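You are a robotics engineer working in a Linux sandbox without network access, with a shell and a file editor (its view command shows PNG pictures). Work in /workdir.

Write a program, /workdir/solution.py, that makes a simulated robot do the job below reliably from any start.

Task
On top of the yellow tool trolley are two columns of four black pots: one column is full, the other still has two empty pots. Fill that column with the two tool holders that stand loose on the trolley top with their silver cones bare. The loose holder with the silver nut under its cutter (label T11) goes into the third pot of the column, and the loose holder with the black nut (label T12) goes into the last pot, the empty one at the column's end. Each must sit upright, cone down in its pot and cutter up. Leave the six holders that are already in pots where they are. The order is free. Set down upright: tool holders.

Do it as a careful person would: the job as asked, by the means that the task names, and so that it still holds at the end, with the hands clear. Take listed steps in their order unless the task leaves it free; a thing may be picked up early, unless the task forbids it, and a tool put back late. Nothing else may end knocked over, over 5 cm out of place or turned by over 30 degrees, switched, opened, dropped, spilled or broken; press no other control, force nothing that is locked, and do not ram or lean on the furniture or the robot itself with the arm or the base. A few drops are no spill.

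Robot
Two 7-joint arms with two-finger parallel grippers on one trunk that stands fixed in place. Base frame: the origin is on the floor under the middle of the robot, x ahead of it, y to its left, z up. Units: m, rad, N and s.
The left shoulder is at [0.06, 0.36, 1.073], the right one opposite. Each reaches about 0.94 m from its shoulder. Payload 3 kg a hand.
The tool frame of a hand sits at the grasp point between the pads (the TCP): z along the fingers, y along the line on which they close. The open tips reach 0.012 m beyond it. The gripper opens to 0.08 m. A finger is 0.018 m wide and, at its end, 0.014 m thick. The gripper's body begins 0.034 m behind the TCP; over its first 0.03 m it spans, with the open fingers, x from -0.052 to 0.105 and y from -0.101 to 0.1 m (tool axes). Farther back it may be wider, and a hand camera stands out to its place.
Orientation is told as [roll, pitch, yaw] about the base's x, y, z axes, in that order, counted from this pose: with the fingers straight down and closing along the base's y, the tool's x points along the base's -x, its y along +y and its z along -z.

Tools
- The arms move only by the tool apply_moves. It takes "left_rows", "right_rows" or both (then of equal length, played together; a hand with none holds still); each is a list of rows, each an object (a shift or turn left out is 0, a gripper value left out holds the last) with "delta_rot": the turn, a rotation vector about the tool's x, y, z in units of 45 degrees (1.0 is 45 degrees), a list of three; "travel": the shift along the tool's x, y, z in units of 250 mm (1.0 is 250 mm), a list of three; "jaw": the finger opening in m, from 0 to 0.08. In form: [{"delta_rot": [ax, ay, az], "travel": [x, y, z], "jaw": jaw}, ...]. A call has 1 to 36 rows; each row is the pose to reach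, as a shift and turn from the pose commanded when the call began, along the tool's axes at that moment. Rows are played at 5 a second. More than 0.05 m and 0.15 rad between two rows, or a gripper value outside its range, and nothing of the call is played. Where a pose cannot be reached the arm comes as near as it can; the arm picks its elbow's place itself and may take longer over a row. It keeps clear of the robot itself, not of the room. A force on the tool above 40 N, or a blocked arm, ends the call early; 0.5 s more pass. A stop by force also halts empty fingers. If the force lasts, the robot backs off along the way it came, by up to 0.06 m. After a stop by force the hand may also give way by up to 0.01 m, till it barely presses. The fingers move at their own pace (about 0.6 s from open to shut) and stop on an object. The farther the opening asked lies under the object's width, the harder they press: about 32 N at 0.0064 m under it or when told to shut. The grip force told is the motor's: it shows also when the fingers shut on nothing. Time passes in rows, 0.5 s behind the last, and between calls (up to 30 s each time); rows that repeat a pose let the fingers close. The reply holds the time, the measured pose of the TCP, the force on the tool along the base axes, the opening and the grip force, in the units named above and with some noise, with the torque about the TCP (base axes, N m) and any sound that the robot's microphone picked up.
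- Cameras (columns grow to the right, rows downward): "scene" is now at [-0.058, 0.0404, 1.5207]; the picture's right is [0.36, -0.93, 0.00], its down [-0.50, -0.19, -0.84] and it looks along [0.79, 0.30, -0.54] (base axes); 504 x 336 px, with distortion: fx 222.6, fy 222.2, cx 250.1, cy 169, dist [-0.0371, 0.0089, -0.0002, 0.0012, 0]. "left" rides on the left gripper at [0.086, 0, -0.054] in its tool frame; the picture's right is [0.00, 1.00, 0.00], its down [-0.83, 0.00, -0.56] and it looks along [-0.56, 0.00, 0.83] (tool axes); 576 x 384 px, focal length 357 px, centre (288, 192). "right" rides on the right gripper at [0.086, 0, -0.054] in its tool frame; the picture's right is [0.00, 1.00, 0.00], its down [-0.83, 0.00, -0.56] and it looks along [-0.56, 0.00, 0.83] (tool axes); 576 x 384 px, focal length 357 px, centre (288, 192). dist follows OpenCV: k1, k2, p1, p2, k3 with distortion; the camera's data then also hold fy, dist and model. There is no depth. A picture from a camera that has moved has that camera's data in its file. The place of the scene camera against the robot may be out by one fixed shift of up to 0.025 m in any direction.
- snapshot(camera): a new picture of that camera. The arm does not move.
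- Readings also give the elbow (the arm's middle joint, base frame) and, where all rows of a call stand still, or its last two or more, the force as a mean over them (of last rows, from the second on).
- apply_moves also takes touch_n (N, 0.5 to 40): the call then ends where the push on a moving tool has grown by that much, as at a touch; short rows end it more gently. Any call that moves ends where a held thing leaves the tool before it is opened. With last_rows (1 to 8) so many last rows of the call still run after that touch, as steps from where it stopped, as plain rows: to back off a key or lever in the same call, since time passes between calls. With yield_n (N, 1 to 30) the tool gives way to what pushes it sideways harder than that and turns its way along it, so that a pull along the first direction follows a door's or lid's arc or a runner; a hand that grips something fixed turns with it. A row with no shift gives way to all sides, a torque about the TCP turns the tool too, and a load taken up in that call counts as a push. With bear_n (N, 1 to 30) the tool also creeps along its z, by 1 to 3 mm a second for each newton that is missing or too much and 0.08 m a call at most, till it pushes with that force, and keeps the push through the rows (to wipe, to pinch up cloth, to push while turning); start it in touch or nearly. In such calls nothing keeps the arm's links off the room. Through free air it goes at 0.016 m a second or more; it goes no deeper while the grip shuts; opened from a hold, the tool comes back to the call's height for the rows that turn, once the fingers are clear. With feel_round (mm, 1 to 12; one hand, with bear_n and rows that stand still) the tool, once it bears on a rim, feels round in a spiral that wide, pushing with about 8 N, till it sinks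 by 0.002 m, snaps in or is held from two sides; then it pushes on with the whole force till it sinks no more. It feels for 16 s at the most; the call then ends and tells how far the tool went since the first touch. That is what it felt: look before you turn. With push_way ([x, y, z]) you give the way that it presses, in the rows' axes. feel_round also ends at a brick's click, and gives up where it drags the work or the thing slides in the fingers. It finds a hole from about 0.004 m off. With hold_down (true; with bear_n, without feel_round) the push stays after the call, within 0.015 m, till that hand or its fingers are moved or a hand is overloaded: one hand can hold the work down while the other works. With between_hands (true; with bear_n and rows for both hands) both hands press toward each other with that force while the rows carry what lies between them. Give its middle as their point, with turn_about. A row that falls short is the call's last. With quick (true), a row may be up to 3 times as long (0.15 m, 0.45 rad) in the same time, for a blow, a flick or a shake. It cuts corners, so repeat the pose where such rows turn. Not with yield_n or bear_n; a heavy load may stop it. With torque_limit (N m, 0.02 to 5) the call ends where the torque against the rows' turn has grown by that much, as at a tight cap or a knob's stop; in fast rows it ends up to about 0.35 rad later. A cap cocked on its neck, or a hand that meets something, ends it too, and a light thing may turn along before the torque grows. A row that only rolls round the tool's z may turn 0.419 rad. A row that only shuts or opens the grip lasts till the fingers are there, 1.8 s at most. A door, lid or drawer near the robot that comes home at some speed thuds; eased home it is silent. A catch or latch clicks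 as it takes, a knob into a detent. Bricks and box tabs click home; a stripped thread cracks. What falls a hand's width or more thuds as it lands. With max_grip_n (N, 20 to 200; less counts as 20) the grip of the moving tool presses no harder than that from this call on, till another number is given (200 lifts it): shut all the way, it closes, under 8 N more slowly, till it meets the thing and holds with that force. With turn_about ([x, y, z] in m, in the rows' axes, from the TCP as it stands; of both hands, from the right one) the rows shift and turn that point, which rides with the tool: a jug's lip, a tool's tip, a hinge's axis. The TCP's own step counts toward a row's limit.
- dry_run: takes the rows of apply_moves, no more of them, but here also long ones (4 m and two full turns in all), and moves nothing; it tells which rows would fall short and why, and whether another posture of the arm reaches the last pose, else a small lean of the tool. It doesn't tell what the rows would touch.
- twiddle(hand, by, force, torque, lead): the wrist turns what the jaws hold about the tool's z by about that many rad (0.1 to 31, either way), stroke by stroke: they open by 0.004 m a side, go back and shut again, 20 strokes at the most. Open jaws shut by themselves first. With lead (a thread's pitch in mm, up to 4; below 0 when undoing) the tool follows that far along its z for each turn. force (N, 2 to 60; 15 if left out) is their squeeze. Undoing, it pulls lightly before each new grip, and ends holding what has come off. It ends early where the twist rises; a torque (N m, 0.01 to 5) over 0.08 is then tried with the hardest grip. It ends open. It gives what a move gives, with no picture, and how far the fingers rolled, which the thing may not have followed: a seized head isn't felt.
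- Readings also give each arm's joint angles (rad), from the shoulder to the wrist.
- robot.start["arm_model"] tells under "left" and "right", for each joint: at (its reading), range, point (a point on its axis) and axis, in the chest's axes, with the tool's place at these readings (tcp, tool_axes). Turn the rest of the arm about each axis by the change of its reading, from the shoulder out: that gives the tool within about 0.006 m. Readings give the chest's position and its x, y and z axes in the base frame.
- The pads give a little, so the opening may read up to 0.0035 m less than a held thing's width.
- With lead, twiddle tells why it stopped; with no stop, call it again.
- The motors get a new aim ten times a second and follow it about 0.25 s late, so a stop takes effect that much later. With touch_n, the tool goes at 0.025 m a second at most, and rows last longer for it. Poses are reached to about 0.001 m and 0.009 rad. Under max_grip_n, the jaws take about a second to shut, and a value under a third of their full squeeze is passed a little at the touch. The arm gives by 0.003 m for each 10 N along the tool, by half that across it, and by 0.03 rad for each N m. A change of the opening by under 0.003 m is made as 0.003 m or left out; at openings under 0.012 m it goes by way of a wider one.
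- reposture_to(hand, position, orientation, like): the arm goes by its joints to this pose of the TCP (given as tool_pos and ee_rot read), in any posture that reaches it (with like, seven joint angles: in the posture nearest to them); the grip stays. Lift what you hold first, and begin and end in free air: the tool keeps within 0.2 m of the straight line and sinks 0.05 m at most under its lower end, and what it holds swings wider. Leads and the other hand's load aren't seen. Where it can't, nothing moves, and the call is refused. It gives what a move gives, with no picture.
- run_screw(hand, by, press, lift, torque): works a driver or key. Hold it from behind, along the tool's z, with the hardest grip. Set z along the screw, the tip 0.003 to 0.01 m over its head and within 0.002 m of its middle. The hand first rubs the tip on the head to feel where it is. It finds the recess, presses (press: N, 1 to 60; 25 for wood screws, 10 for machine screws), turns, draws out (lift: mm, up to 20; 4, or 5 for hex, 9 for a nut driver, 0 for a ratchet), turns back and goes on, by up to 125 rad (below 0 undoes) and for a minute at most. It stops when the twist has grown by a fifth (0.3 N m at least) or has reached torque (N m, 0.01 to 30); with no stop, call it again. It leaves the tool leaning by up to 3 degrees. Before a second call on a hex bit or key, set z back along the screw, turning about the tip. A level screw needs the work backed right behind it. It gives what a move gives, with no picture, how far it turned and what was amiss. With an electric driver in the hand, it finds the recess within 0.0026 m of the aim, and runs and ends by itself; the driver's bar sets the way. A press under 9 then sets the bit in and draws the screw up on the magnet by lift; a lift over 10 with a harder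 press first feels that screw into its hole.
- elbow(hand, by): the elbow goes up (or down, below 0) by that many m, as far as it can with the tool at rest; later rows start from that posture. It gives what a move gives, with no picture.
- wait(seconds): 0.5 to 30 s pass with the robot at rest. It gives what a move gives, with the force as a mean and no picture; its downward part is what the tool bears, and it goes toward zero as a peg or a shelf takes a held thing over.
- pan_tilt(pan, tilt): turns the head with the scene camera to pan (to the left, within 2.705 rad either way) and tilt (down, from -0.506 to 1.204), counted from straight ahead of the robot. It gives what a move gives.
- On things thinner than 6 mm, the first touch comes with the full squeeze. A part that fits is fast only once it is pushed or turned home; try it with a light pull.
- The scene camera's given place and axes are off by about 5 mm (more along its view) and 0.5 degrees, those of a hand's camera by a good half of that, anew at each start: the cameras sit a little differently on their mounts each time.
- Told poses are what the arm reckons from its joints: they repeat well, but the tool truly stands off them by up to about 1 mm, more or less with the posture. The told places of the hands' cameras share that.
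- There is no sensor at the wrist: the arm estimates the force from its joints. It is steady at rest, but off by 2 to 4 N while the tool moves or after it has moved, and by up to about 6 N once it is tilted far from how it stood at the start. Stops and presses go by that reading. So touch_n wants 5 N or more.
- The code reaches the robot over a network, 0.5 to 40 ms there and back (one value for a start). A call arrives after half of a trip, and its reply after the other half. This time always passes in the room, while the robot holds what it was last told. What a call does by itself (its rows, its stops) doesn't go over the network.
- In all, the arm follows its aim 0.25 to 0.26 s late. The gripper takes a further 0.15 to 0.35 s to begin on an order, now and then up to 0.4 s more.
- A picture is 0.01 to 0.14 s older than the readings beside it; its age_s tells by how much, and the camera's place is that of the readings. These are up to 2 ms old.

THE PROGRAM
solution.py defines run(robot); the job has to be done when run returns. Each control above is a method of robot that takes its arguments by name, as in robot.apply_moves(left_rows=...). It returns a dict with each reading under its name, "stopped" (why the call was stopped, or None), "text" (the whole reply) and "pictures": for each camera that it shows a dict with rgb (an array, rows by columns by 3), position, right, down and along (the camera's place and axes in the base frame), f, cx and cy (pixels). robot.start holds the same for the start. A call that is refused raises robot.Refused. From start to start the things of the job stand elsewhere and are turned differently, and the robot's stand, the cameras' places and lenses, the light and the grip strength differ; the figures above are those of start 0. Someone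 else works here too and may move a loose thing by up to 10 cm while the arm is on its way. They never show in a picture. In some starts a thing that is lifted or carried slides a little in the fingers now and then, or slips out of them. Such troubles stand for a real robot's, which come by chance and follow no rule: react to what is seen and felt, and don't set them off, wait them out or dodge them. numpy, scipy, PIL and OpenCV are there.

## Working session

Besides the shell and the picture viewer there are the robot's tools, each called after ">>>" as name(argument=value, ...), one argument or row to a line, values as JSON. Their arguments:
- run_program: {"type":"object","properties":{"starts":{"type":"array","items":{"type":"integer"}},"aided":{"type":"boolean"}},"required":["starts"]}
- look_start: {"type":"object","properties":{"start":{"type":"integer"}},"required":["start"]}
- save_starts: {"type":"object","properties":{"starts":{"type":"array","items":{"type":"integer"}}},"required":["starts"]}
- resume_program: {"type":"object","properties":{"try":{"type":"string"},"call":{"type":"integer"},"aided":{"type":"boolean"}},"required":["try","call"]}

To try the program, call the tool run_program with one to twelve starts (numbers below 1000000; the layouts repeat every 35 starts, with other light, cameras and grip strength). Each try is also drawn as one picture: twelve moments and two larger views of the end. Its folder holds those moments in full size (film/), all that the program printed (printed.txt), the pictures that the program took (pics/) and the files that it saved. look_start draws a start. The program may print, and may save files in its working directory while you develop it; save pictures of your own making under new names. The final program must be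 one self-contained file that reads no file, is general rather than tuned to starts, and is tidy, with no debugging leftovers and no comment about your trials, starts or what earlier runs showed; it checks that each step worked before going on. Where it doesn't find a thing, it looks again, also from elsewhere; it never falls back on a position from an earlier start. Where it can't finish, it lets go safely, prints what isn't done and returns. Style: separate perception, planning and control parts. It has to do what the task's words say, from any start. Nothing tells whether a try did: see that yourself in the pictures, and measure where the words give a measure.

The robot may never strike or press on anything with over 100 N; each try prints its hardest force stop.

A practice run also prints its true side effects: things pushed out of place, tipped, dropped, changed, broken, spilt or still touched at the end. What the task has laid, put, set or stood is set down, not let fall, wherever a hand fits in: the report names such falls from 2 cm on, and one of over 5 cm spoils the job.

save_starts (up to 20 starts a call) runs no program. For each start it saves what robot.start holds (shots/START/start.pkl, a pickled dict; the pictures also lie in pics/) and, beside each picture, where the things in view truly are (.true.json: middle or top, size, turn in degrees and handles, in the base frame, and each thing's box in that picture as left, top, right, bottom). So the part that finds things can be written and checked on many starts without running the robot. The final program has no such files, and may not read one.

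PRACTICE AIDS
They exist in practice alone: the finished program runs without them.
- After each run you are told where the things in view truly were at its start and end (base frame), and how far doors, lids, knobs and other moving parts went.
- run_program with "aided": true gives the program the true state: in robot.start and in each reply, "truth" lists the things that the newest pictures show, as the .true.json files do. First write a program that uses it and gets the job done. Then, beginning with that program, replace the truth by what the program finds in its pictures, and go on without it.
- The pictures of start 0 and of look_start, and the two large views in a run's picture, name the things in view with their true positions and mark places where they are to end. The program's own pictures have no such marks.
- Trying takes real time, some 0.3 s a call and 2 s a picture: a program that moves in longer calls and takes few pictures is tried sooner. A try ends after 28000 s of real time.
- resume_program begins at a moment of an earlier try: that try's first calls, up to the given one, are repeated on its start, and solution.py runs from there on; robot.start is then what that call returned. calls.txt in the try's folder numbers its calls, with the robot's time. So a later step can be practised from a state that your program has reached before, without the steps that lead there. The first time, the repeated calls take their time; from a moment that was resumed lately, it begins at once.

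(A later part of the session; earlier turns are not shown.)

```bash
cd /workdir; cat src/15_scene.py src/20_planning.py
```

```text
def strays(view, outline, bodies):
    """Whether a view shows something black on the trolley top where no body is known."""
    shade, _ = render(view, outline, bodies)
    dark = (shade == TOP) & (view.gray < 0.4 * top_brightness(view, shade))
    width = int(0.018 * view.picture["f"] / np.linalg.norm(view.pose.p - outline.mean(0))) | 1
    return bool(cv2.erode(dark.astype(np.uint8), np.ones((width, width), np.uint8)).any())


def lying_holder(heading):
    """A holder that rests on its flange and nut, with its flange over the origin."""
    slope = np.arctan2(FLANGE_RADIUS - NUT_RADIUS, NUT_HIGH - FLANGE_HIGH)
    axis = np.cos(slope) * level_axes(heading)[0] - np.sin(slope) * UP
    return Body("unnamed", FLANGE_RADIUS * np.cos(slope) * UP - FLANGE_HIGH * axis, axis)


def guess_holders(votes):
    """Holders that would explain the votes, standing ones first."""
    standing = Body("unnamed", np.zeros(3))
    for score, place in votes.peaks(votes.of_body(standing, ["flange"]), 0.0, 4):
        DEBUG and print('stand', round(score, 2), end='')
        yield replace(standing, foot=place)
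    lying = []
    for shape in map(lying_holder, np.radians(np.arange(0, 360, 15))):
        aside = 0.04 * unit(np.cross(shape.axis, UP))
        beside = np.array([shape.at(height) + side * aside for height in (0.05, 0.073, 0.095, 0.117) for side in (-1, 1)])
        scores = (votes.of_body(shape, ["flange"]) + 0.5 * votes.of_body(shape, ["neck"])
                  - 0.7 * votes.of_body(shape, ["cone"]) - votes.summed(beside))
        lying += [(score, replace(shape, foot=shape.foot + place)) for score, place in votes.peaks(scores, 0.0, 2)]
    for score, holder in sorted(lying, key=lambda guess: -guess[0])[:24]:
        DEBUG and print('lying', round(score, 2), end='')
        yield holder


class NotSeen(Exception):
    """The pictures don't show what was looked for."""


class Scene:
    """The trolley top and what is on it, fitted to all pictures that still hold true."""
    ROUNDS = [(0.009, 6.0), (0.005, 3.0), (0.003, 2.0)]     # search reach and softness of the fit
    MOST_VIEWS = 14

    def __init__(self, views, rough):
        self.trolley = find_trolley(views, rough.middle, 0.5)
        self.pots = self.trolley and find_pots(views, self.trolley)
        if not self.pots:
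            raise NotSeen("the pots")
        self.views, self.holders = [], {}
        self.racked = [Body("racked", pot.foot + SEAT_HEIGHT * UP, seated=True) for pot in self.pots]
        self.refine(views)
        empty = [k for k, pot in enumerate(self.pots) if openness(views, pot) > 0.7]
        if empty not in ([0, 1], [2, 3], [4, 5], [6, 7]):
            raise NotSeen("two empty pots at a column's end")
        third, last = empty if empty[0] % 4 else empty[::-1]
        self.targets = {"T11": self.pots[third], "T12": self.pots[last]}
        self.forget([self.racked[k] for k in empty])
        self.racked = [body for k, body in enumerate(self.racked) if k not in empty]
        self.refine(views)

    @property
    def top(self):
        return self.pots[0].foot[2]

    @property
    def bodies(self):
        return self.pots + self.racked + list(self.holders.values())

    def seat(self, kind):
        """Where the tip of a holder is when it sits in its pot."""
        return self.targets[kind].foot + SEAT_HEIGHT * UP

    def is_done(self, kind):
        holder = self.holders.get(kind)
        return holder is not None and holder.seated and np.linalg.norm(holder.foot - self.seat(kind)) < 0.01

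    def forget(self, bodies):
        for view in self.views:
            for body in bodies:
                view.edges.pop(body, None)

    def refine(self, views):
        """Take in new views and fit the cameras, the rack and the holders to all that are kept."""
        self.views += [view for view in views if view not in self.views]
        del self.views[4:4 - self.MOST_VIEWS]
        rack = self.pots + self.racked + [holder for holder in self.holders.values() if holder.seated]
        freedoms = [free(self.bodies, [0, 0, 0.005, 0, 0, 0]), free(rack, [0.02, 0.02, 0, 0, 0, 0.05])]
        freedoms += [holder_freedom(holder) for holder in self.holders.values() if not holder.seated]
        for reach, softness in self.ROUNDS:
            for view in views:
                match_edges(view, self.trolley.outline, self.bodies, self.bodies, reach)
            for _ in range(2):
                adjust(self.views, freedoms, softness, calibrate=True)
        self.trolley.middle[2] = self.top

    def try_body(self, views, body, freedom, others):
        """Fit one body alone to views; gives the share of its edges that they show."""
        for reach, softness in self.ROUNDS:
            for view in views:
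                match_edges(view, self.trolley.outline, others + [body], [body], reach)
            for _ in range(2):
                adjust(views, [freedom], softness, calibrate=False)
        share, expected = support(views, body)
        for view in views:
            view.edges.pop(body, None)
        return share if expected >= 20 else 0.0

    def find_holders(self, views):
        """Find T11 and T12 afresh, be they standing, lying or in a pot."""
        self.forget(self.holders.values())
        self.holders = {}
        self.refine(views)
        found = [Body("unnamed", self.seat(kind), seated=True) for kind, pot in self.targets.items()
                 if self.is_filled(views, pot)]
        while len(found) < len(KINDS):
            holder = self.find_loose(views, self.bodies + found)
            if holder is None:
                break
            found.append(holder)
        for holder in found:
            others = self.pots + self.racked + [other for other in found if other is not holder]
            brightness = nut_brightness(views, self.trolley, holder, others)
            DEBUG and print('nut', holder.foot.round(3), brightness)
            if np.isfinite(brightness):
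                holder.kind = "T11" if brightness > 0.45 else "T12"
        self.holders = {holder.kind: holder for holder in found
                        if holder.kind in KINDS and [other.kind for other in found].count(holder.kind) == 1}
        self.refine(views)

    def is_filled(self, views, pot):
        guesses = [Body(kind, pot.foot + SEAT_HEIGHT * UP, seated=True) for kind in KINDS]
        return openness(views, pot) < 0.7 and any(
            self.try_body(views, guess, free([guess], [0.001] * 3 + [0] * 3), self.bodies) > 0.6 for guess in guesses)

    def find_loose(self, views, known):
        """The holder outside the pots that the views show best, or None."""
        best = (0.6, None)
        for holder in guess_holders(Votes(views, self.trolley, known)):
            share = self.try_body(views, holder, holder_freedom(holder), known)
            DEBUG and print('   ->', holder.foot.round(3), holder.axis.round(2), round(share, 2))
            best = max(best, (share, holder), key=lambda found: found[0])
            if share > 0.78:
                break
        return best[1]

    def confirm(self, view, kind):
        """Whether a new view shows this holder, and all else in sight, where it is thought to be."""
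        self.refine([view])
        agrees = not strays(view, self.trolley.outline, self.bodies)
        DEBUG and print('confirm', agrees, [(h.kind, *np.round(support([view], h), 2)) for h in self.holders.values()])
        for holder in self.holders.values():
            share, expected = support([view], holder)
            if holder.kind == kind or expected > 40:
                agrees &= share > 0.5 and expected >= 10
        if not agrees:
            self.views.remove(view)
        return agrees

    def find_held(self, view, tool, held):
        """A held holder (in the tool frame) as the hand's own view shows it, or None."""
        ways = np.kron(np.eye(2), tool.R.T) * np.array([[0.003], [0.0005], [0.003], [0.01], [0.06], [0.01]])
        best = (0.6, None)
        for slide in np.arange(0.0, 0.04, 0.005):
            holder = replace(held, foot=held.at(-slide), seated=False).moved(tool)
            share = self.try_body([view], holder, Freedom([holder], ways, tool.p), self.bodies)
            DEBUG and print('   slide', slide, round(share, 2), holder.moved(tool.inverse()).foot.round(4))
            best = max(best, (share, holder), key=lambda found: found[0])
            if share > 0.85:
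                break
        return best[1] and best[1].moved(tool.inverse())


def holder_freedom(holder):
    """A standing holder may shift on the top; a fallen one may lie anyhow."""
    if holder.lean < 0.2:
        return free([holder], [0.01, 0.01, 0, 0, 0, 0])
    return free([holder], [0.01, 0.01, 0.004, 0.05, 0.05, 0.2], holder.at(FLANGE_HIGH))


# ======================================================================================
# Planning
# ======================================================================================

STAND_OFF = 0.07            # the hand's last look is from this far back along its fingers
LOOKOUT_HEIGHT, LOOKOUT_TILT, PERCH_HEIGHT = 0.215, np.radians(25), 0.34
GOOD_CLEARANCE = 0.025      # more room than this earns a route nothing
LEAST_CLEARANCE = 0.003
POSTURES = np.array([[0.0, 0.2, 0.0, 2.0, 0.0, 0.8, 0.0],
                     [-0.8, 0.6, 1.1, 2.0, -0.6, 0.6, 0.0],
                     [0.8, 0.5, -0.6, 2.0, 0.6, 0.6, 0.0],
                     [-1.4, 1.1, 1.5, 1.5, -0.6, 0.6, -1.0],
                     [1.4, 1.1, -1.0, 1.5, 0.6, 0.6, 1.0],
                     [0.0, 0.9, 0.0, 1.2, 0.0, 0.3, 0.0]])


@dataclass
class Search:
    """The headings of the hand that a plan tries, and the postures from which it seeks each."""
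    headings: np.ndarray
    postures: np.ndarray


QUICK = Search(np.radians(np.arange(-180, 180, 7.5)), POSTURES[:3])
THOROUGH = Search(np.radians(np.arange(-180, 180, 2.5)), POSTURES)


def hand_balls():
    """Balls (x, y, z, radius) in the tool frame that cover the open hand and its camera."""
    balls = [(x, y, z, 0.011) for y in np.linspace(-0.091, 0.091, 11)
             for x in (-0.011, 0.011) for z in (-0.044, -0.088)]
    balls += [(0.0, y, -0.066, 0.022) for y in np.linspace(-0.08, 0.08, 7)]
    for side in (-1, 1):
        balls += [(0.0, side * 0.047, 0.002, 0.011), (0.0, side * 0.052, -0.012, 0.012),
                  (0.0, side * 0.056, -0.028, 0.013), (0.0, side * 0.066, -0.125, 0.027)]
    balls += [(-0.041, 0.0, -0.055, 0.017), (-0.041, 0.0, -0.073, 0.017),
              (0.093, 0.0, -0.067, 0.021), (0.07, 0.0, -0.078, 0.008),
              (0.05, 0.0, -0.086, 0.008), (0.0, 0.0, -0.105, 0.036), (0.0, 0.0, -0.15, 0.048)]
    return np.array(balls)


HAND_BALLS = hand_balls()


def holder_balls(holder):
    """Balls (x, y, z, radius) that cover a holder."""
    sizes = [(0.01, 0.017), (0.03, 0.019), (0.05, 0.022), (0.073, 0.032), (0.117, 0.026)]
    return np.array([[*holder.at(height), radius] for height, radius in sizes])


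class Obstacles:
    """The trolley top and the bodies on it."""

    def __init__(self, top, bodies):
        self.top, self.bodies = top, bodies

    def clearance(self, centres, radii):
        """The least gap from each set of balls, shaped (sets, balls, 3), to any obstacle."""
        gap = centres[..., 2] - self.top
        for body in self.bodies:
            offset = centres - body.foot
            height = offset @ body.axis
            radial = np.sqrt(np.maximum((offset * offset).sum(-1) - height ** 2, 0.0))
            near = radial < 0.16
            height, radial, least = height[near], radial[near], gap[near]
            for _, low, high, r_low, r_high in body.parts:
                aside = radial - max(r_low, r_high)
                beyond = np.maximum(low - height, height - high)
                outside = np.hypot(np.maximum(aside, 0.0), np.maximum(beyond, 0.0))
                least = np.minimum(least, outside + np.minimum(np.maximum(aside, beyond), 0.0))
            gap[near] = least
        return (gap - radii).min(-1)

    def tool_clearance(self, places, turns, balls):
        centres = places[:, None] + balls[..., :3] @ turns.transpose(0, 2, 1)
        return self.clearance(centres, balls[..., 3])


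class ArmModel:
    """Kinematics of one arm, for many postures at once."""
    TURN_WEIGHT = 0.3       # metres of error that count like one radian

    def __init__(self, start, hand):
        model = start["arm_model"][hand]
        chest = Pose(np.array(start["chest position"]), np.array(start["chest axes"]).T)
        self.hand = hand
        self.rest = np.array(model["at"])
        self.low, self.high = np.array(model["range"]).T + [[0.03], [-0.03]]
        self.low[3] = 0.5                                   # the elbow is straight here
        self.points = np.array(model["point"]) @ chest.R.T + chest.p
        self.axes = unit(np.array(model["axis"]) @ chest.R.T)
        self.cross = np.cross(np.eye(3), self.axes[:, None])
        self.tool = Pose(chest.p + chest.R @ model["tcp"],
                         Rotation.from_matrix(chest.R @ np.array(model["tool_axes"]).T).as_matrix())
        self.shoulder = self.points[0]
        wrist = self.points[5]
        back = self.axes[4] * np.sign(self.axes[4] @ (self.points[3] - wrist))
        fork = self.axes[5] * (-1.0 if hand == "left" else 1.0)
        knuckle = self.tool.backed(0.207).p
        self.balls = [(4, wrist + along * back + aside * fork, radius) for along, aside, radius in
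                      [(0.36, 0.0, 0.065), (0.29, 0.0, 0.06), (0.22, 0.0, 0.06), (0.17, 0.04, 0.053),
                       (0.12, 0.07, 0.04), (0.07, 0.08, 0.043), (0.0, 0.07, 0.058)]]
        self.balls += [(5, wrist, 0.056), (5, (wrist + knuckle) / 2, 0.053), (5, knuckle, 0.05),
                       (5, self.tool.backed(0.245).p, 0.052)]

    def _links(self, q):
        R, t, links = np.eye(3), np.zeros(3), []
        for angle, cross, point in zip((q - self.rest).T, self.cross, self.points):
            angle = angle[:, None, None]
            turned = R @ (np.eye(3) + np.sin(angle) * cross + (1 - np.cos(angle)) * (cross @ cross))
            R, t = turned, t + R @ point - turned @ point
            links.append((R, t))
        return links

    def _error(self, q, places, turns):
        links = self._links(q)
        R, t = links[-1]
        tcp = R @ self.tool.p + t
        error = np.hstack([places - tcp, self.TURN_WEIGHT * turn_between(R @ self.tool.R, turns)])
        axes = np.stack([R @ axis for (R, _), axis in zip(links, self.axes)], 1)
        pivots = np.stack([R @ point + t for (R, t), point in zip(links, self.points)], 1)
        rates = np.concatenate([np.cross(axes, tcp[:, None] - pivots), self.TURN_WEIGHT * axes], 2)
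        return error, rates

    def solve(self, q, places, turns, rounds, centring=0.0):
        """Postures near q that reach the poses, and by how much each falls short."""
        for count in range(rounds):
            error, rates = self._error(q, places, turns)
            error *= np.minimum(1.0, 0.1 / (np.linalg.norm(error, axis=1, keepdims=True) + 1e-9))
            pull = np.maximum(self.low + 0.4 - q, 0.0) - np.maximum(q - self.high + 0.4, 0.0)
            pull *= centring * (count < rounds - 8) * (np.arange(7) != 3)
            jacobian = rates.transpose(0, 2, 1)
            wanted = error[..., None] - jacobian @ pull[..., None]
            step = pull + (rates @ np.linalg.solve(jacobian @ rates + 1e-4 * np.eye(6), wanted))[..., 0]
            step *= np.minimum(1.0, 0.4 / (np.abs(step).max(1, keepdims=True) + 1e-9))
            q = np.clip(q + step, self.low, self.high)
        return q, np.linalg.norm(self._error(q, places, turns)[0], axis=1)

    def clearance(self, q, obstacles):
        links = self._links(q)
        centres = np.stack([links[i][0] @ centre + links[i][1] for i, centre, _ in self.balls], 1)
        return obstacles.clearance(centres, np.array([radius for _, _, radius in self.balls]))

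    def strain(self, q):
        """0 for an easy posture, rising to 1 at a joint's limit or with the elbow dropped."""
        margin = np.minimum(q - self.low, self.high - q).min(1)
        R, t = self._links(q)[2]
        elbow_rise = (R @ self.points[3] + t)[:, 2] - self.shoulder[2]
        return np.clip(np.maximum(1 - margin / 0.3, -elbow_rise / 0.1), 0.0, 1.0)

    def options(self, poses, seeds, obstacles):
        """The ways to stand at the poses: the numbers of the poses, the postures and their merits."""
        places, turns = stacked(poses)
        room = obstacles.tool_clearance(places, turns, HAND_BALLS)
        index = np.repeat(np.flatnonzero(room > LEAST_CLEARANCE), len(seeds))
        if not len(index):
            return index, np.zeros((0, 7)), np.zeros(0)
        q, short = self.solve(np.resize(seeds, (len(index), 7)), places[index], turns[index], 36, centring=0.3)
        room = np.minimum(room[index], self.clearance(q, obstacles))
        good = (short < 0.001) & (room > LEAST_CLEARANCE)
        return index[good], q[good], merit(room, self.strain(q))[good]

    def follow(self, q, routes, obstacles, loads=None):
        """Play routes of equal length from postures q, as the arm's rows would.

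        loads maps the number of a leg to the balls that the hand carries on it.
        Gives the last postures, the least clearances (-1 if out of reach) and the strains.
        """
        room, strain = np.full(len(q), np.inf), np.zeros(len(q))
        for leg in range(len(routes[0]) - 1):
            p0, R0 = stacked([route[leg] for route in routes])
            p1, R1 = stacked([route[leg + 1] for route in routes])
            spin = turn_between(R0, R1)
            sweep = np.linalg.norm(p1 - p0, axis=1) + 0.15 * np.linalg.norm(spin, axis=1)
            for share in np.linspace(0.0, 1.0, int(sweep.max() / 0.025) + 2)[1:]:
                places, turns = p0 + share * (p1 - p0), turn(share * spin) @ R0
                q, short = self.solve(q, places, turns, 3)
                gaps = [room, np.where(short < 0.002, np.inf, -1.0), self.clearance(q, obstacles),
                        obstacles.tool_clearance(places, turns, HAND_BALLS)]
                if loads and leg in loads:
                    gaps.append(obstacles.tool_clearance(places, turns, loads[leg]))
                room, strain = np.min(gaps, 0), np.maximum(strain, self.strain(q))
        return q, room, strain


def stacked(poses):
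    return np.array([pose.p for pose in poses]), np.array([pose.R for pose in poses])


def merit(room, strain):
    return np.minimum(room, GOOD_CLEARANCE) - 0.006 * strain


@dataclass
class Grip:
    """How the hand takes a holder by its nut."""
    tilt: float             # between the fingers and the holder's axis
    height: float           # of the grasp point above the cone's tip
    drawback: float         # in metres of clearance; a shallow grip has more

    def pose(self, holder, heading):
        return Pose(holder.at(self.height), turn_onto(UP, holder.axis) @ tool_turn(heading, self.tilt))


def grips_for(holder):
    """A steep hand must keep its palm above the cutter; a flat one lets the cutter pass."""
    grips = [Grip(np.radians(tilt), 0.118, drawback)
             for tilt, drawback in [(50, 0.0), (57, 0.001), (65, 0.003)]]
    if holder.kind == "T11":
        grips += [Grip(np.radians(tilt), height, drawback) for tilt, height, drawback in
                  [(43, 0.121, 0.002), (35, 0.125, 0.006), (25, 0.127, 0.008), (10, 0.128, 0.010)]]
    return grips


def seat_poses(held, seat, headings):
    """Tool poses, one a heading, that stand a held holder (in the tool frame) upright on a seat."""
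    level = turn_onto(FINGERS_DOWN @ held.axis, UP) @ FINGERS_DOWN
    turns = [turn(heading * UP) @ level for heading in headings]
    return [Pose(seat - R @ held.foot, R) for R in turns]


def raised(pose, height):
    return pose.shifted(max(height - pose.p[2], 0.0) * UP)


def aimed(R, target, distance):
    """The tool pose with this turn whose camera looks at a target from a distance."""
    return Pose(target - distance * R @ CAMERA_MOUNT.R[:, 2] - R @ CAMERA_MOUNT.p, R)


def perch(pose, top, shoulder):
    """A pose from which the arm may swing freely: higher, and nearer to the shoulder."""
    inward = (shoulder - pose.p) * [1, 1, 0]
    return raised(pose, top + PERCH_HEIGHT).shifted(np.clip(np.linalg.norm(inward) - 0.45, 0.0, 0.12) * unit(inward))


def approach(grasp, holder, top, shoulder):
    """The poses on the way to a grasp: perch, lookout (just over everything) and stand-off."""
    tilt = np.arccos(-grasp.R[2, 2])
    R = turn(max(tilt - LOOKOUT_TILT, 0.0) * unit(np.cross(grasp.R[:, 2], -UP))) @ grasp.R
    target = holder.at(FLANGE_HIGH)
    low, high = aimed(R, target, 0.0), aimed(R, target, 1.0)
    lookout = low.towards(high, (top + LOOKOUT_HEIGHT - low.p[2]) / (high.p[2] - low.p[2]))
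    return [perch(lookout, top, shoulder), lookout, grasp.backed(STAND_OFF), grasp]


def carries(start, seated, top, shoulder):
    """Ways from a pose to a seated pose: up, across by a middle pose, and down."""
    routes = []
    for height, pull in [(0.225, 0.0), (0.24, 0.06), (0.335, 0.0), (0.335, 0.06)]:
        lifted, above = raised(start, top + height), raised(seated, top + height)
        middle = lifted.towards(above, 0.5)
        middle = middle.shifted(pull * unit((shoulder - middle.p) * [1, 1, 0]))
        routes.append([start, lifted, middle, above, seated])
    return routes


@dataclass
class Carry:
    """A way to take a holder from a grasp to a seat."""
    score: float
    posture: np.ndarray     # at the grasp
    held: Body              # the holder in the tool frame
    route: list
    grip: Grip = None
    heading: float = 0.0
    room: float = 0.0


def best_carry(arm, carries, obstacles):
    """The carry that scores best once it is played through, or None."""
    if not carries:
        return None
    load = np.array([holder_balls(carry.held) for carry in carries])
    q0 = np.array([carry.posture for carry in carries])
    q1, room, strain = arm.follow(q0, [carry.route for carry in carries], obstacles, {1: load, 2: load})
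    for k, carry in enumerate(carries):
        length = np.linalg.norm(np.diff(stacked(carry.route)[0], axis=0), axis=1).sum()
        carry.room = room[k]
        carry.score = (min(carry.score, merit(room[k], strain[k])) - (carry.grip.drawback if carry.grip else 0.0)
                       - 0.004 * length - 0.0007 * np.linalg.norm(q1[k] - q0[k]))
    return max((carry for carry in carries if carry.room > LEAST_CLEARANCE), key=score_of, default=None)


def score_of(plan):
    return plan.score if plan else -1.0


def plan_transfer(arm, holder, seat, obstacles, search, count=14):
    """The best way for one arm to take a holder to a seat, or None."""
    found = []
    for grip in grips_for(holder):
        grasps = [grip.pose(holder, heading) for heading in search.headings]
        held = holder.moved(grasps[0].inverse())
        seatings = seat_poses(held, seat, search.headings)
        picks, pick_postures, pick_merits = arm.options(grasps, search.postures, obstacles)
        if not len(picks):
            continue
        places, place_postures, place_merits = arm.options(seatings, search.postures, obstacles)
        if not len(places):
            continue
        ways_out = [approach(grasps[k], holder, obstacles.top, arm.shoulder)[::-1] for k in picks]
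        _, room, strain = arm.follow(pick_postures, ways_out, obstacles)
        pick_merits = np.where(room > LEAST_CLEARANCE, np.minimum(merit(room, strain), pick_merits), -1.0)
        travel = np.linalg.norm(pick_postures[:, None] - place_postures, axis=2)
        promise = np.minimum(pick_merits[:, None], place_merits) - 0.002 * travel
        for _ in range(count):
            i, j = np.unravel_index(np.argmax(promise), promise.shape)
            if promise[i, j] < -0.5:
                break
            found += [Carry(pick_merits[i], pick_postures[i], held, route, grip, search.headings[picks[i]])
                      for route in carries(grasps[picks[i]], seatings[places[j]], obstacles.top, arm.shoulder)]
            promise[i] -= 0.001
            promise[:, j] -= 0.001
            promise[i, j] = -1.0
    return best_carry(arm, found, obstacles)


def plan_carry(arm, posture, pose, held, seat, obstacles, search):
    """The best way from where the arm stands to seat what it holds, or None."""
    seatings = seat_poses(held, seat, search.headings)
    places = np.unique(arm.options(seatings, search.postures, obstacles)[0])
    return best_carry(arm, [Carry(1.0, posture, held, route) for k in places
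                            for route in carries(pose, seatings[k], obstacles.top, arm.shoulder)], obstacles)


def plan_view(arm, posture, pose, target, swing, distance, obstacles):
    """A pose from which the hand camera sees the target as steeply as the arm's reach allows.

    swing turns the view away from the line between shoulder and target.
    """
    outward = np.arctan2(*(target - arm.shoulder)[1::-1])
    poses = []
    for pitch in np.radians([22, 30, 38, 46, 54]):
        for heading in (outward + swing, outward + swing / 2):
            poses.append(aimed(tool_turn(heading, pitch - CAMERA_SLANT), target, distance))
    _, room, strain = arm.follow(np.tile(posture, (len(poses), 1)), [[pose, p] for p in poses], obstacles)
    fit = np.flatnonzero((room > 0.03) & (strain < 0.6))
    return poses[fit[0]] if len(fit) else None


def parking_pose(hand):
    side = 1.0 if hand == "left" else -1.0
    return Pose(np.array([0.38, side * 0.50, 1.22]), tool_turn(0.0, 0.0))
```

```bash
cd /workdir; cat src/30_control.py src/40_job.py dev/wrap.py dev/build.sh
```

```text
# ======================================================================================
# Control
# ======================================================================================

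OPEN = 0.08
PARKED_POSTURE = np.array([-0.41, -0.66, 0.0, 2.3, 0.0, 1.5, -0.41])


class Trouble(Exception):
    """A step didn't work."""


class Rig:
    """The robot with its latest readings."""

    def __init__(self, robot):
        self.robot, self.readings = robot, robot.start
        self.hands = [Hand(self, name) for name in HANDS]

    def call(self, control, **arguments):
        self.readings = getattr(self.robot, control)(**arguments)
        return self.readings["stopped"]

    def picture(self, camera):
        return self.robot.snapshot(camera=camera)["pictures"][camera]

    def look(self, pan, tilt):
        self.call("pan_tilt", pan=pan, tilt=tilt)
        return View(self.picture("scene"), np.zeros(6))


class Hand:
    """One arm with its gripper and camera."""
    MOST_ROWS = 36

    def __init__(self, rig, name):
        self.rig, self.name = rig, name
        self.arm = ArmModel(rig.robot.start, name)
        self.mount = np.zeros(6)

    def read(self, key):
        return np.array(self.rig.readings[f"{self.name}_{key}"])

    @property
    def pose(self):
        return Pose(self.read("tool_pos"), Rotation.from_euler("xyz", self.read("ee_rot")).as_matrix() @ FINGERS_DOWN)

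    @property
    def posture(self):
        return self.read("joint angles")

    @property
    def holds_something(self):
        return self.read("grip_force") > 10.0 and self.read("gripper_width") > 0.004

    @property
    def holds_nut(self):
        return self.holds_something and abs(self.read("gripper_width") - 2 * NUT_RADIUS) < 0.004

    def look(self):
        return View(self.rig.picture(self.name), self.mount, float(self.read("gripper_width")))

    def play(self, rows, **options):
        return self.rig.call("apply_moves", **{f"{self.name}_rows": rows}, **options)

    def move(self, *route, step=0.04, **options):
        """Go straight from pose to pose and settle at the last. Gives the reason for a stop, if any."""
        poses = [self.pose]
        for goal in route:
            last = poses[-1]
            span = max(np.linalg.norm(goal.p - last.p), np.linalg.norm(turn_between(last.R, goal.R)) / 3)
            poses += [last.towards(goal, share) for share in np.linspace(0.0, 1.0, int(span / step) + 2)[1:]]
        poses.append(poses[-1])
        for first in range(1, len(poses), self.MOST_ROWS):
            here = self.pose
            stopped = self.play([{"travel": ((pose.p - here.p) @ here.R / 0.25).tolist(),
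                                  "delta_rot": (turn_between(here.R, pose.R) @ here.R / (np.pi / 4)).tolist()}
                                 for pose in poses[first:first + self.MOST_ROWS]], **options)
            if stopped:
                return stopped
        return None

    def reach(self, *route, **options):
        """Like move, but the last pose has to be reached."""
        stopped = self.move(*route, **options)
        if stopped or not self.is_at(route[-1], 0.006):
            raise Trouble(f"the {self.name} hand didn't get where it should: {stopped or 'out of reach'}")

    def is_at(self, pose, within):
        return (np.linalg.norm(self.pose.p - pose.p) < within
                and np.linalg.norm(turn_between(self.pose.R, pose.R)) < 6 * within)

    def swing(self, pose, posture):
        """Go through free air to a pose, in about this posture."""
        orientation = Rotation.from_matrix(pose.R @ FINGERS_DOWN).as_euler("xyz")
        try:
            stopped = self.rig.call("reposture_to", hand=self.name, position=pose.p.tolist(),
                                    orientation=orientation.tolist(), like=posture.tolist())
        except self.rig.robot.Refused:
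            stopped = self.move(pose)
        if stopped:
            raise Trouble(f"the {self.name} arm was stopped: {stopped}")

    def set_jaw(self, opening):
        self.play([{"jaw": opening}, {}, {}])

    def lower(self, pose, push=8.0):
        """Go slowly to a pose, or till something is touched. Gives the height left over the pose."""
        self.move(pose.shifted(-0.005 * UP), step=0.005, touch_n=push)
        return self.pose.p[2] - pose.p[2]

    def park(self, top):
        """Rise over everything and go out of the way."""
        parked = parking_pose(self.name)
        if not self.is_at(parked, 0.02):
            if self.pose.p[2] < top + PERCH_HEIGHT - 0.01:
                self.move(raised(self.pose, top + 0.26), perch(self.pose, top, self.arm.shoulder))
            self.swing(parked, PARKED_POSTURE)


# ======================================================================================
# The job
# ======================================================================================

MOST_ROUNDS = 14
# Where the hands look from: (swing of the view, distance, offset of its target along the top).
SURVEYS = [[(-0.6, 0.5, 0.0), (0.6, 0.5, 0.0)],
           [(-1.0, 0.55, 0.12), (1.0, 0.55, -0.12)],
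           [(-0.3, 0.45, -0.17), (0.3, 0.45, 0.17)]]


class Job:
    def __init__(self, robot):
        self.rig = Rig(robot)
        self.scene = None
        self.trolley = None
        self.undone = list(KINDS)

    @property
    def top(self):
        return self.scene.top if self.scene else TROLLEY_HEIGHT

    def obstacles(self, without=None):
        if not self.scene:
            return Obstacles(TROLLEY_HEIGHT + HOLDER_LENGTH["racked"], [])
        return Obstacles(self.top, [body for body in self.scene.bodies if body is not without])

    def work(self):
        for hand in self.rig.hands:
            hand.park(self.top)
        self.trolley = self.spot_trolley()
        for _ in range(MOST_ROUNDS):
            self.survey()
            if not self.undone:
                return
            try:
                self.transfer_all()
            except Trouble as trouble:
                print(f"Looking again, since {trouble}.")
        self.survey()

    def spot_trolley(self):
        for pan, tilt in [(0.0, 0.75), (0.4, 0.65), (-0.4, 0.65), (0.0, 0.5)]:
            trolley = find_trolley([self.rig.look(pan, tilt)], np.array([0.8, 0.0, TROLLEY_HEIGHT]), 0.9)
            if trolley:
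                return trolley
        raise NotSeen("the trolley")

    def take_views(self, stations):
        trolley = self.scene.trolley if self.scene else self.trolley
        views = []
        for hand in self.rig.hands:
            for swing, distance, offset in stations:
                target = trolley.middle + 0.05 * UP + offset * level_axes(trolley.heading)[0]
                pose = plan_view(hand.arm, hand.posture, hand.pose, target, swing, distance, self.obstacles())
                if pose and not hand.move(pose):
                    views.append(hand.look())
            hand.park(self.top)
        return views

    def survey(self):
        """Find the pots and both holders, looking from other places if need be."""
        for stations in SURVEYS * 2:
            views = self.take_views(stations)
            try:
                self.scene = self.scene or Scene(views, self.trolley)
            except NotSeen:
                continue
            self.scene.find_holders(views)
            self.undone = [kind for kind in KINDS if not self.scene.is_done(kind)]
            DEBUG and print('survey', len(views), self.scene.holders, [self.scene.seat(k) for k in KINDS])
            if len(self.scene.holders) == len(KINDS):
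                return
        if not self.scene or not set(self.undone) & set(self.scene.holders):
            raise NotSeen("the holders" if self.scene else "the pots")

    def transfer_all(self):
        while True:
            todo = [kind for kind in self.scene.holders if not self.scene.is_done(kind)]
            if not todo:
                return
            kind, hand, carry = self.choose(todo)
            try:
                self.transfer(kind, hand, carry)
            finally:
                hand.park(self.top)

    def choose(self, todo):
        """The holder to take next, the hand and the way."""
        plans = []
        for search in (QUICK, THOROUGH):
            for kind in sorted(todo):
                holder = self.scene.holders[kind]
                plans += [(kind, hand, plan_transfer(hand.arm, holder, self.scene.seat(kind), self.obstacles(holder), search))
                          for hand in self.rig.hands]
                best = max(plans, key=lambda plan: score_of(plan[2]) + 0.02 * (plan[0] == "T11"))
                if score_of(best[2]) > 0.01:
                    return best
        if not best[2]:
            raise Trouble("no way was found to a holder")
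        return best

    def transfer(self, kind, hand, carry):
        DEBUG and print('transfer', kind, hand.name, carry.score, carry.room, carry.grip, carry.heading)
        self.close_in(kind, hand, carry)
        holder, seat = self.scene.holders[kind], self.scene.seat(kind)
        held = holder.moved(hand.pose.inverse())
        held = replace(held, foot=held.foot * [1, 0, 1], axis=unit(held.axis * [1, 0, 1]))
        carry = plan_carry(hand.arm, hand.posture, hand.pose, held, seat, self.obstacles(holder), QUICK)
        if not carry:
            hand.move(raised(hand.pose, self.top + 0.26), step=0.02)
            raise Trouble("no way was found to the pot")
        try:
            self.bring(hand, carry.route)
        finally:
            hand.set_jaw(OPEN)
            hand.move(raised(hand.pose, self.top + 0.26), step=0.02)
        self.scene.holders[kind] = Body(kind, seat, seated=True)

    def close_in(self, kind, hand, carry):
        """Bring the open fingers round a holder's nut, checking at each step that it is still there."""
        def way():
            holder = self.scene.holders[kind]
            return approach(carry.grip.pose(holder, carry.heading), holder, self.top, hand.arm.shoulder)

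        obstacles = self.obstacles(self.scene.holders[kind])
        hand.swing(way()[0], hand.arm.follow(carry.posture[None], [way()[::-1]], obstacles)[0][0])
        room = hand.arm.follow(hand.posture[None], [[hand.pose] + way()[1:]], obstacles)[1][0]
        DEBUG and print('room', room, hand.posture, carry.posture)
        if room < LEAST_CLEARANCE / 2:
            raise Trouble("the arm stands badly for the grasp")
        trail = []
        try:
            for leg, options in enumerate([{}, {"step": 0.025}, {"step": 0.015}], 1):
                trail.append(hand.pose)
                hand.reach(way()[leg], **options)
                if not self.scene.confirm(hand.look(), kind):
                    raise Trouble("a holder isn't where it was")
            if not hand.is_at(way()[-1], 0.001):
                hand.reach(way()[-1])
        except Trouble:
            hand.move(*trail[::-1], step=0.025)
            raise

    def bring(self, hand, route):
        """Grip, lift, carry and seat a holder; if it can't be seated, stand it back where it was."""
        hand.set_jaw(0.0)
        if not hand.holds_nut:
            raise Trouble("the fingers didn't find the nut")
        start, lifted, middle, above, seated = route
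        trail = []
        try:
            for leg, step in [([lifted], 0.02), ([middle, above], 0.025), ([seated.shifted(0.095 * UP)], 0.02)]:
                stopped = hand.move(*leg, step=step)
                DEBUG and hand.look()
                if stopped or not hand.holds_nut:
                    raise Trouble("the holder slipped" if not hand.holds_nut else "the carry was stopped")
                trail += leg
            for _ in range(3):
                gap = hand.lower(seated)
                DEBUG and print('gap', gap)
                if gap < 0.003 or not hand.holds_nut:
                    break
            if gap > 0.03 and hand.holds_something:
                raise Trouble("the holder didn't go into its pot")
        except Trouble:
            if hand.holds_something:
                if trail:
                    hand.move(*trail[::-1], step=0.025)
                hand.lower(start)
            raise


def run(robot):
    job = Job(robot)
    try:
        job.work()
    except NotSeen as what:
        print(f"Stopping: {what} could not be found.")
    except (Trouble, robot.Refused) as trouble:
        print(f"Stopping, since {trouble}.")
    for kind in job.undone:
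        print(f"Not done: {kind} is not in its pot.")
    if not job.undone:
        print("Done: T11 and T12 sit in their pots.")


# ---- development wrapper ----
import builtins, pickle, time, traceback
DEBUG = True
np.set_printoptions(linewidth=220, suppress=True, precision=4, legacy='1.25')
SAY = open('say.txt', 'w')
def print(*a, **k):
    builtins.print(*a, **k, file=SAY, flush=True)
    if a and isinstance(a[0], str) and a[0][:1].isupper(): builtins.print(*a, **k)
class Spy:
    def __init__(self, robot):
        self.robot, self.start, self.Refused, self.log, self.last, self.n = robot, robot.start, robot.Refused, [], robot.start, 0
    def __getattr__(self, name):
        def call(**k):
            self.n += 1
            try: r = getattr(self.robot, name)(**k)
            except self.robot.Refused as e:
                print('#%d' % self.n, name, 'refused', e); raise
            if name == 'snapshot':
                cam = k['camera']; fr = traceback.extract_stack(limit=6)
                tag = [f.name for f in fr if f.name not in ('call', 'picture', 'look')][-1]
                self.log.append(dict(tag='%s #%d' % (tag, self.n), cam=cam, pic=r['pictures'][cam], truth=r.get('truth'), readings={a: b for a, b in self.last.items() if a not in ('pictures', 'arm_model')}))
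                print('#%d' % self.n, 'snap', cam, tag, [(t['centre'], t['size'][2], t['tilt']) for t in r.get('truth') or [] if 'centre' in t and t['size'][2] in (0.158, 0.167)])
            elif 'time_s' in r:
                self.last = r; h = k.get('hand') or ('left' if 'left_rows' in k else 'right'); g = lambda n: r[h + '_' + n]
                print('#%d' % self.n, r['time_s'], name, h, {a: b for a, b in k.items() if a in ('touch_n', 'yield_n', 'max_grip_n')} or '', g('tool_pos'), g('ee_rot'), 'F', g('ft_force'), 'M', g('moment'), 'w', g('gripper_width'), g('grip_force'), 'q', g('joint angles'), r['stopped'] or '', r.get('sound') or '')
            return r
        return call
plain_run = run
def run(robot):
    spy = Spy(robot)
    try:
        if 'prelude' in globals(): prelude(spy)
        plain_run(spy)
    except Exception:
        print('Crash', traceback.format_exc()); raise
    finally:
        pickle.dump(spy.log, open('log.pkl', 'wb'))
#!/bin/bash
# dev/build.sh            -> final file (DEBUG lines dropped);  dev/build.sh dev [extra.py] -> with logging
cd /workdir
if [ "$1" = dev ]; then cat src/*.py dev/wrap.py $2 > solution.py
else cat src/*.py | grep -v "^ *DEBUG and " > solution.py; fi
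python3 -m py_compile solution.py && rm -rf __pycache__ && wc -l solution.py
```

```bash
cd /workdir; sed -i 's/brightness > 0.45/brightness > 0.38/' src/15_scene.py; dev/build.sh dev; ls runs; du -sh runs; df -h . | tail -1
```

```text
1402 solution.py
003_start0
004_start0
005_start0
006_start0
006_start1
006_start13
006_start16
006_start2
006_start4
006_start6
006_start8
007_start3
007_start4
373M	runs
/dev/vda        252G  1.8G   80G   3% /
```

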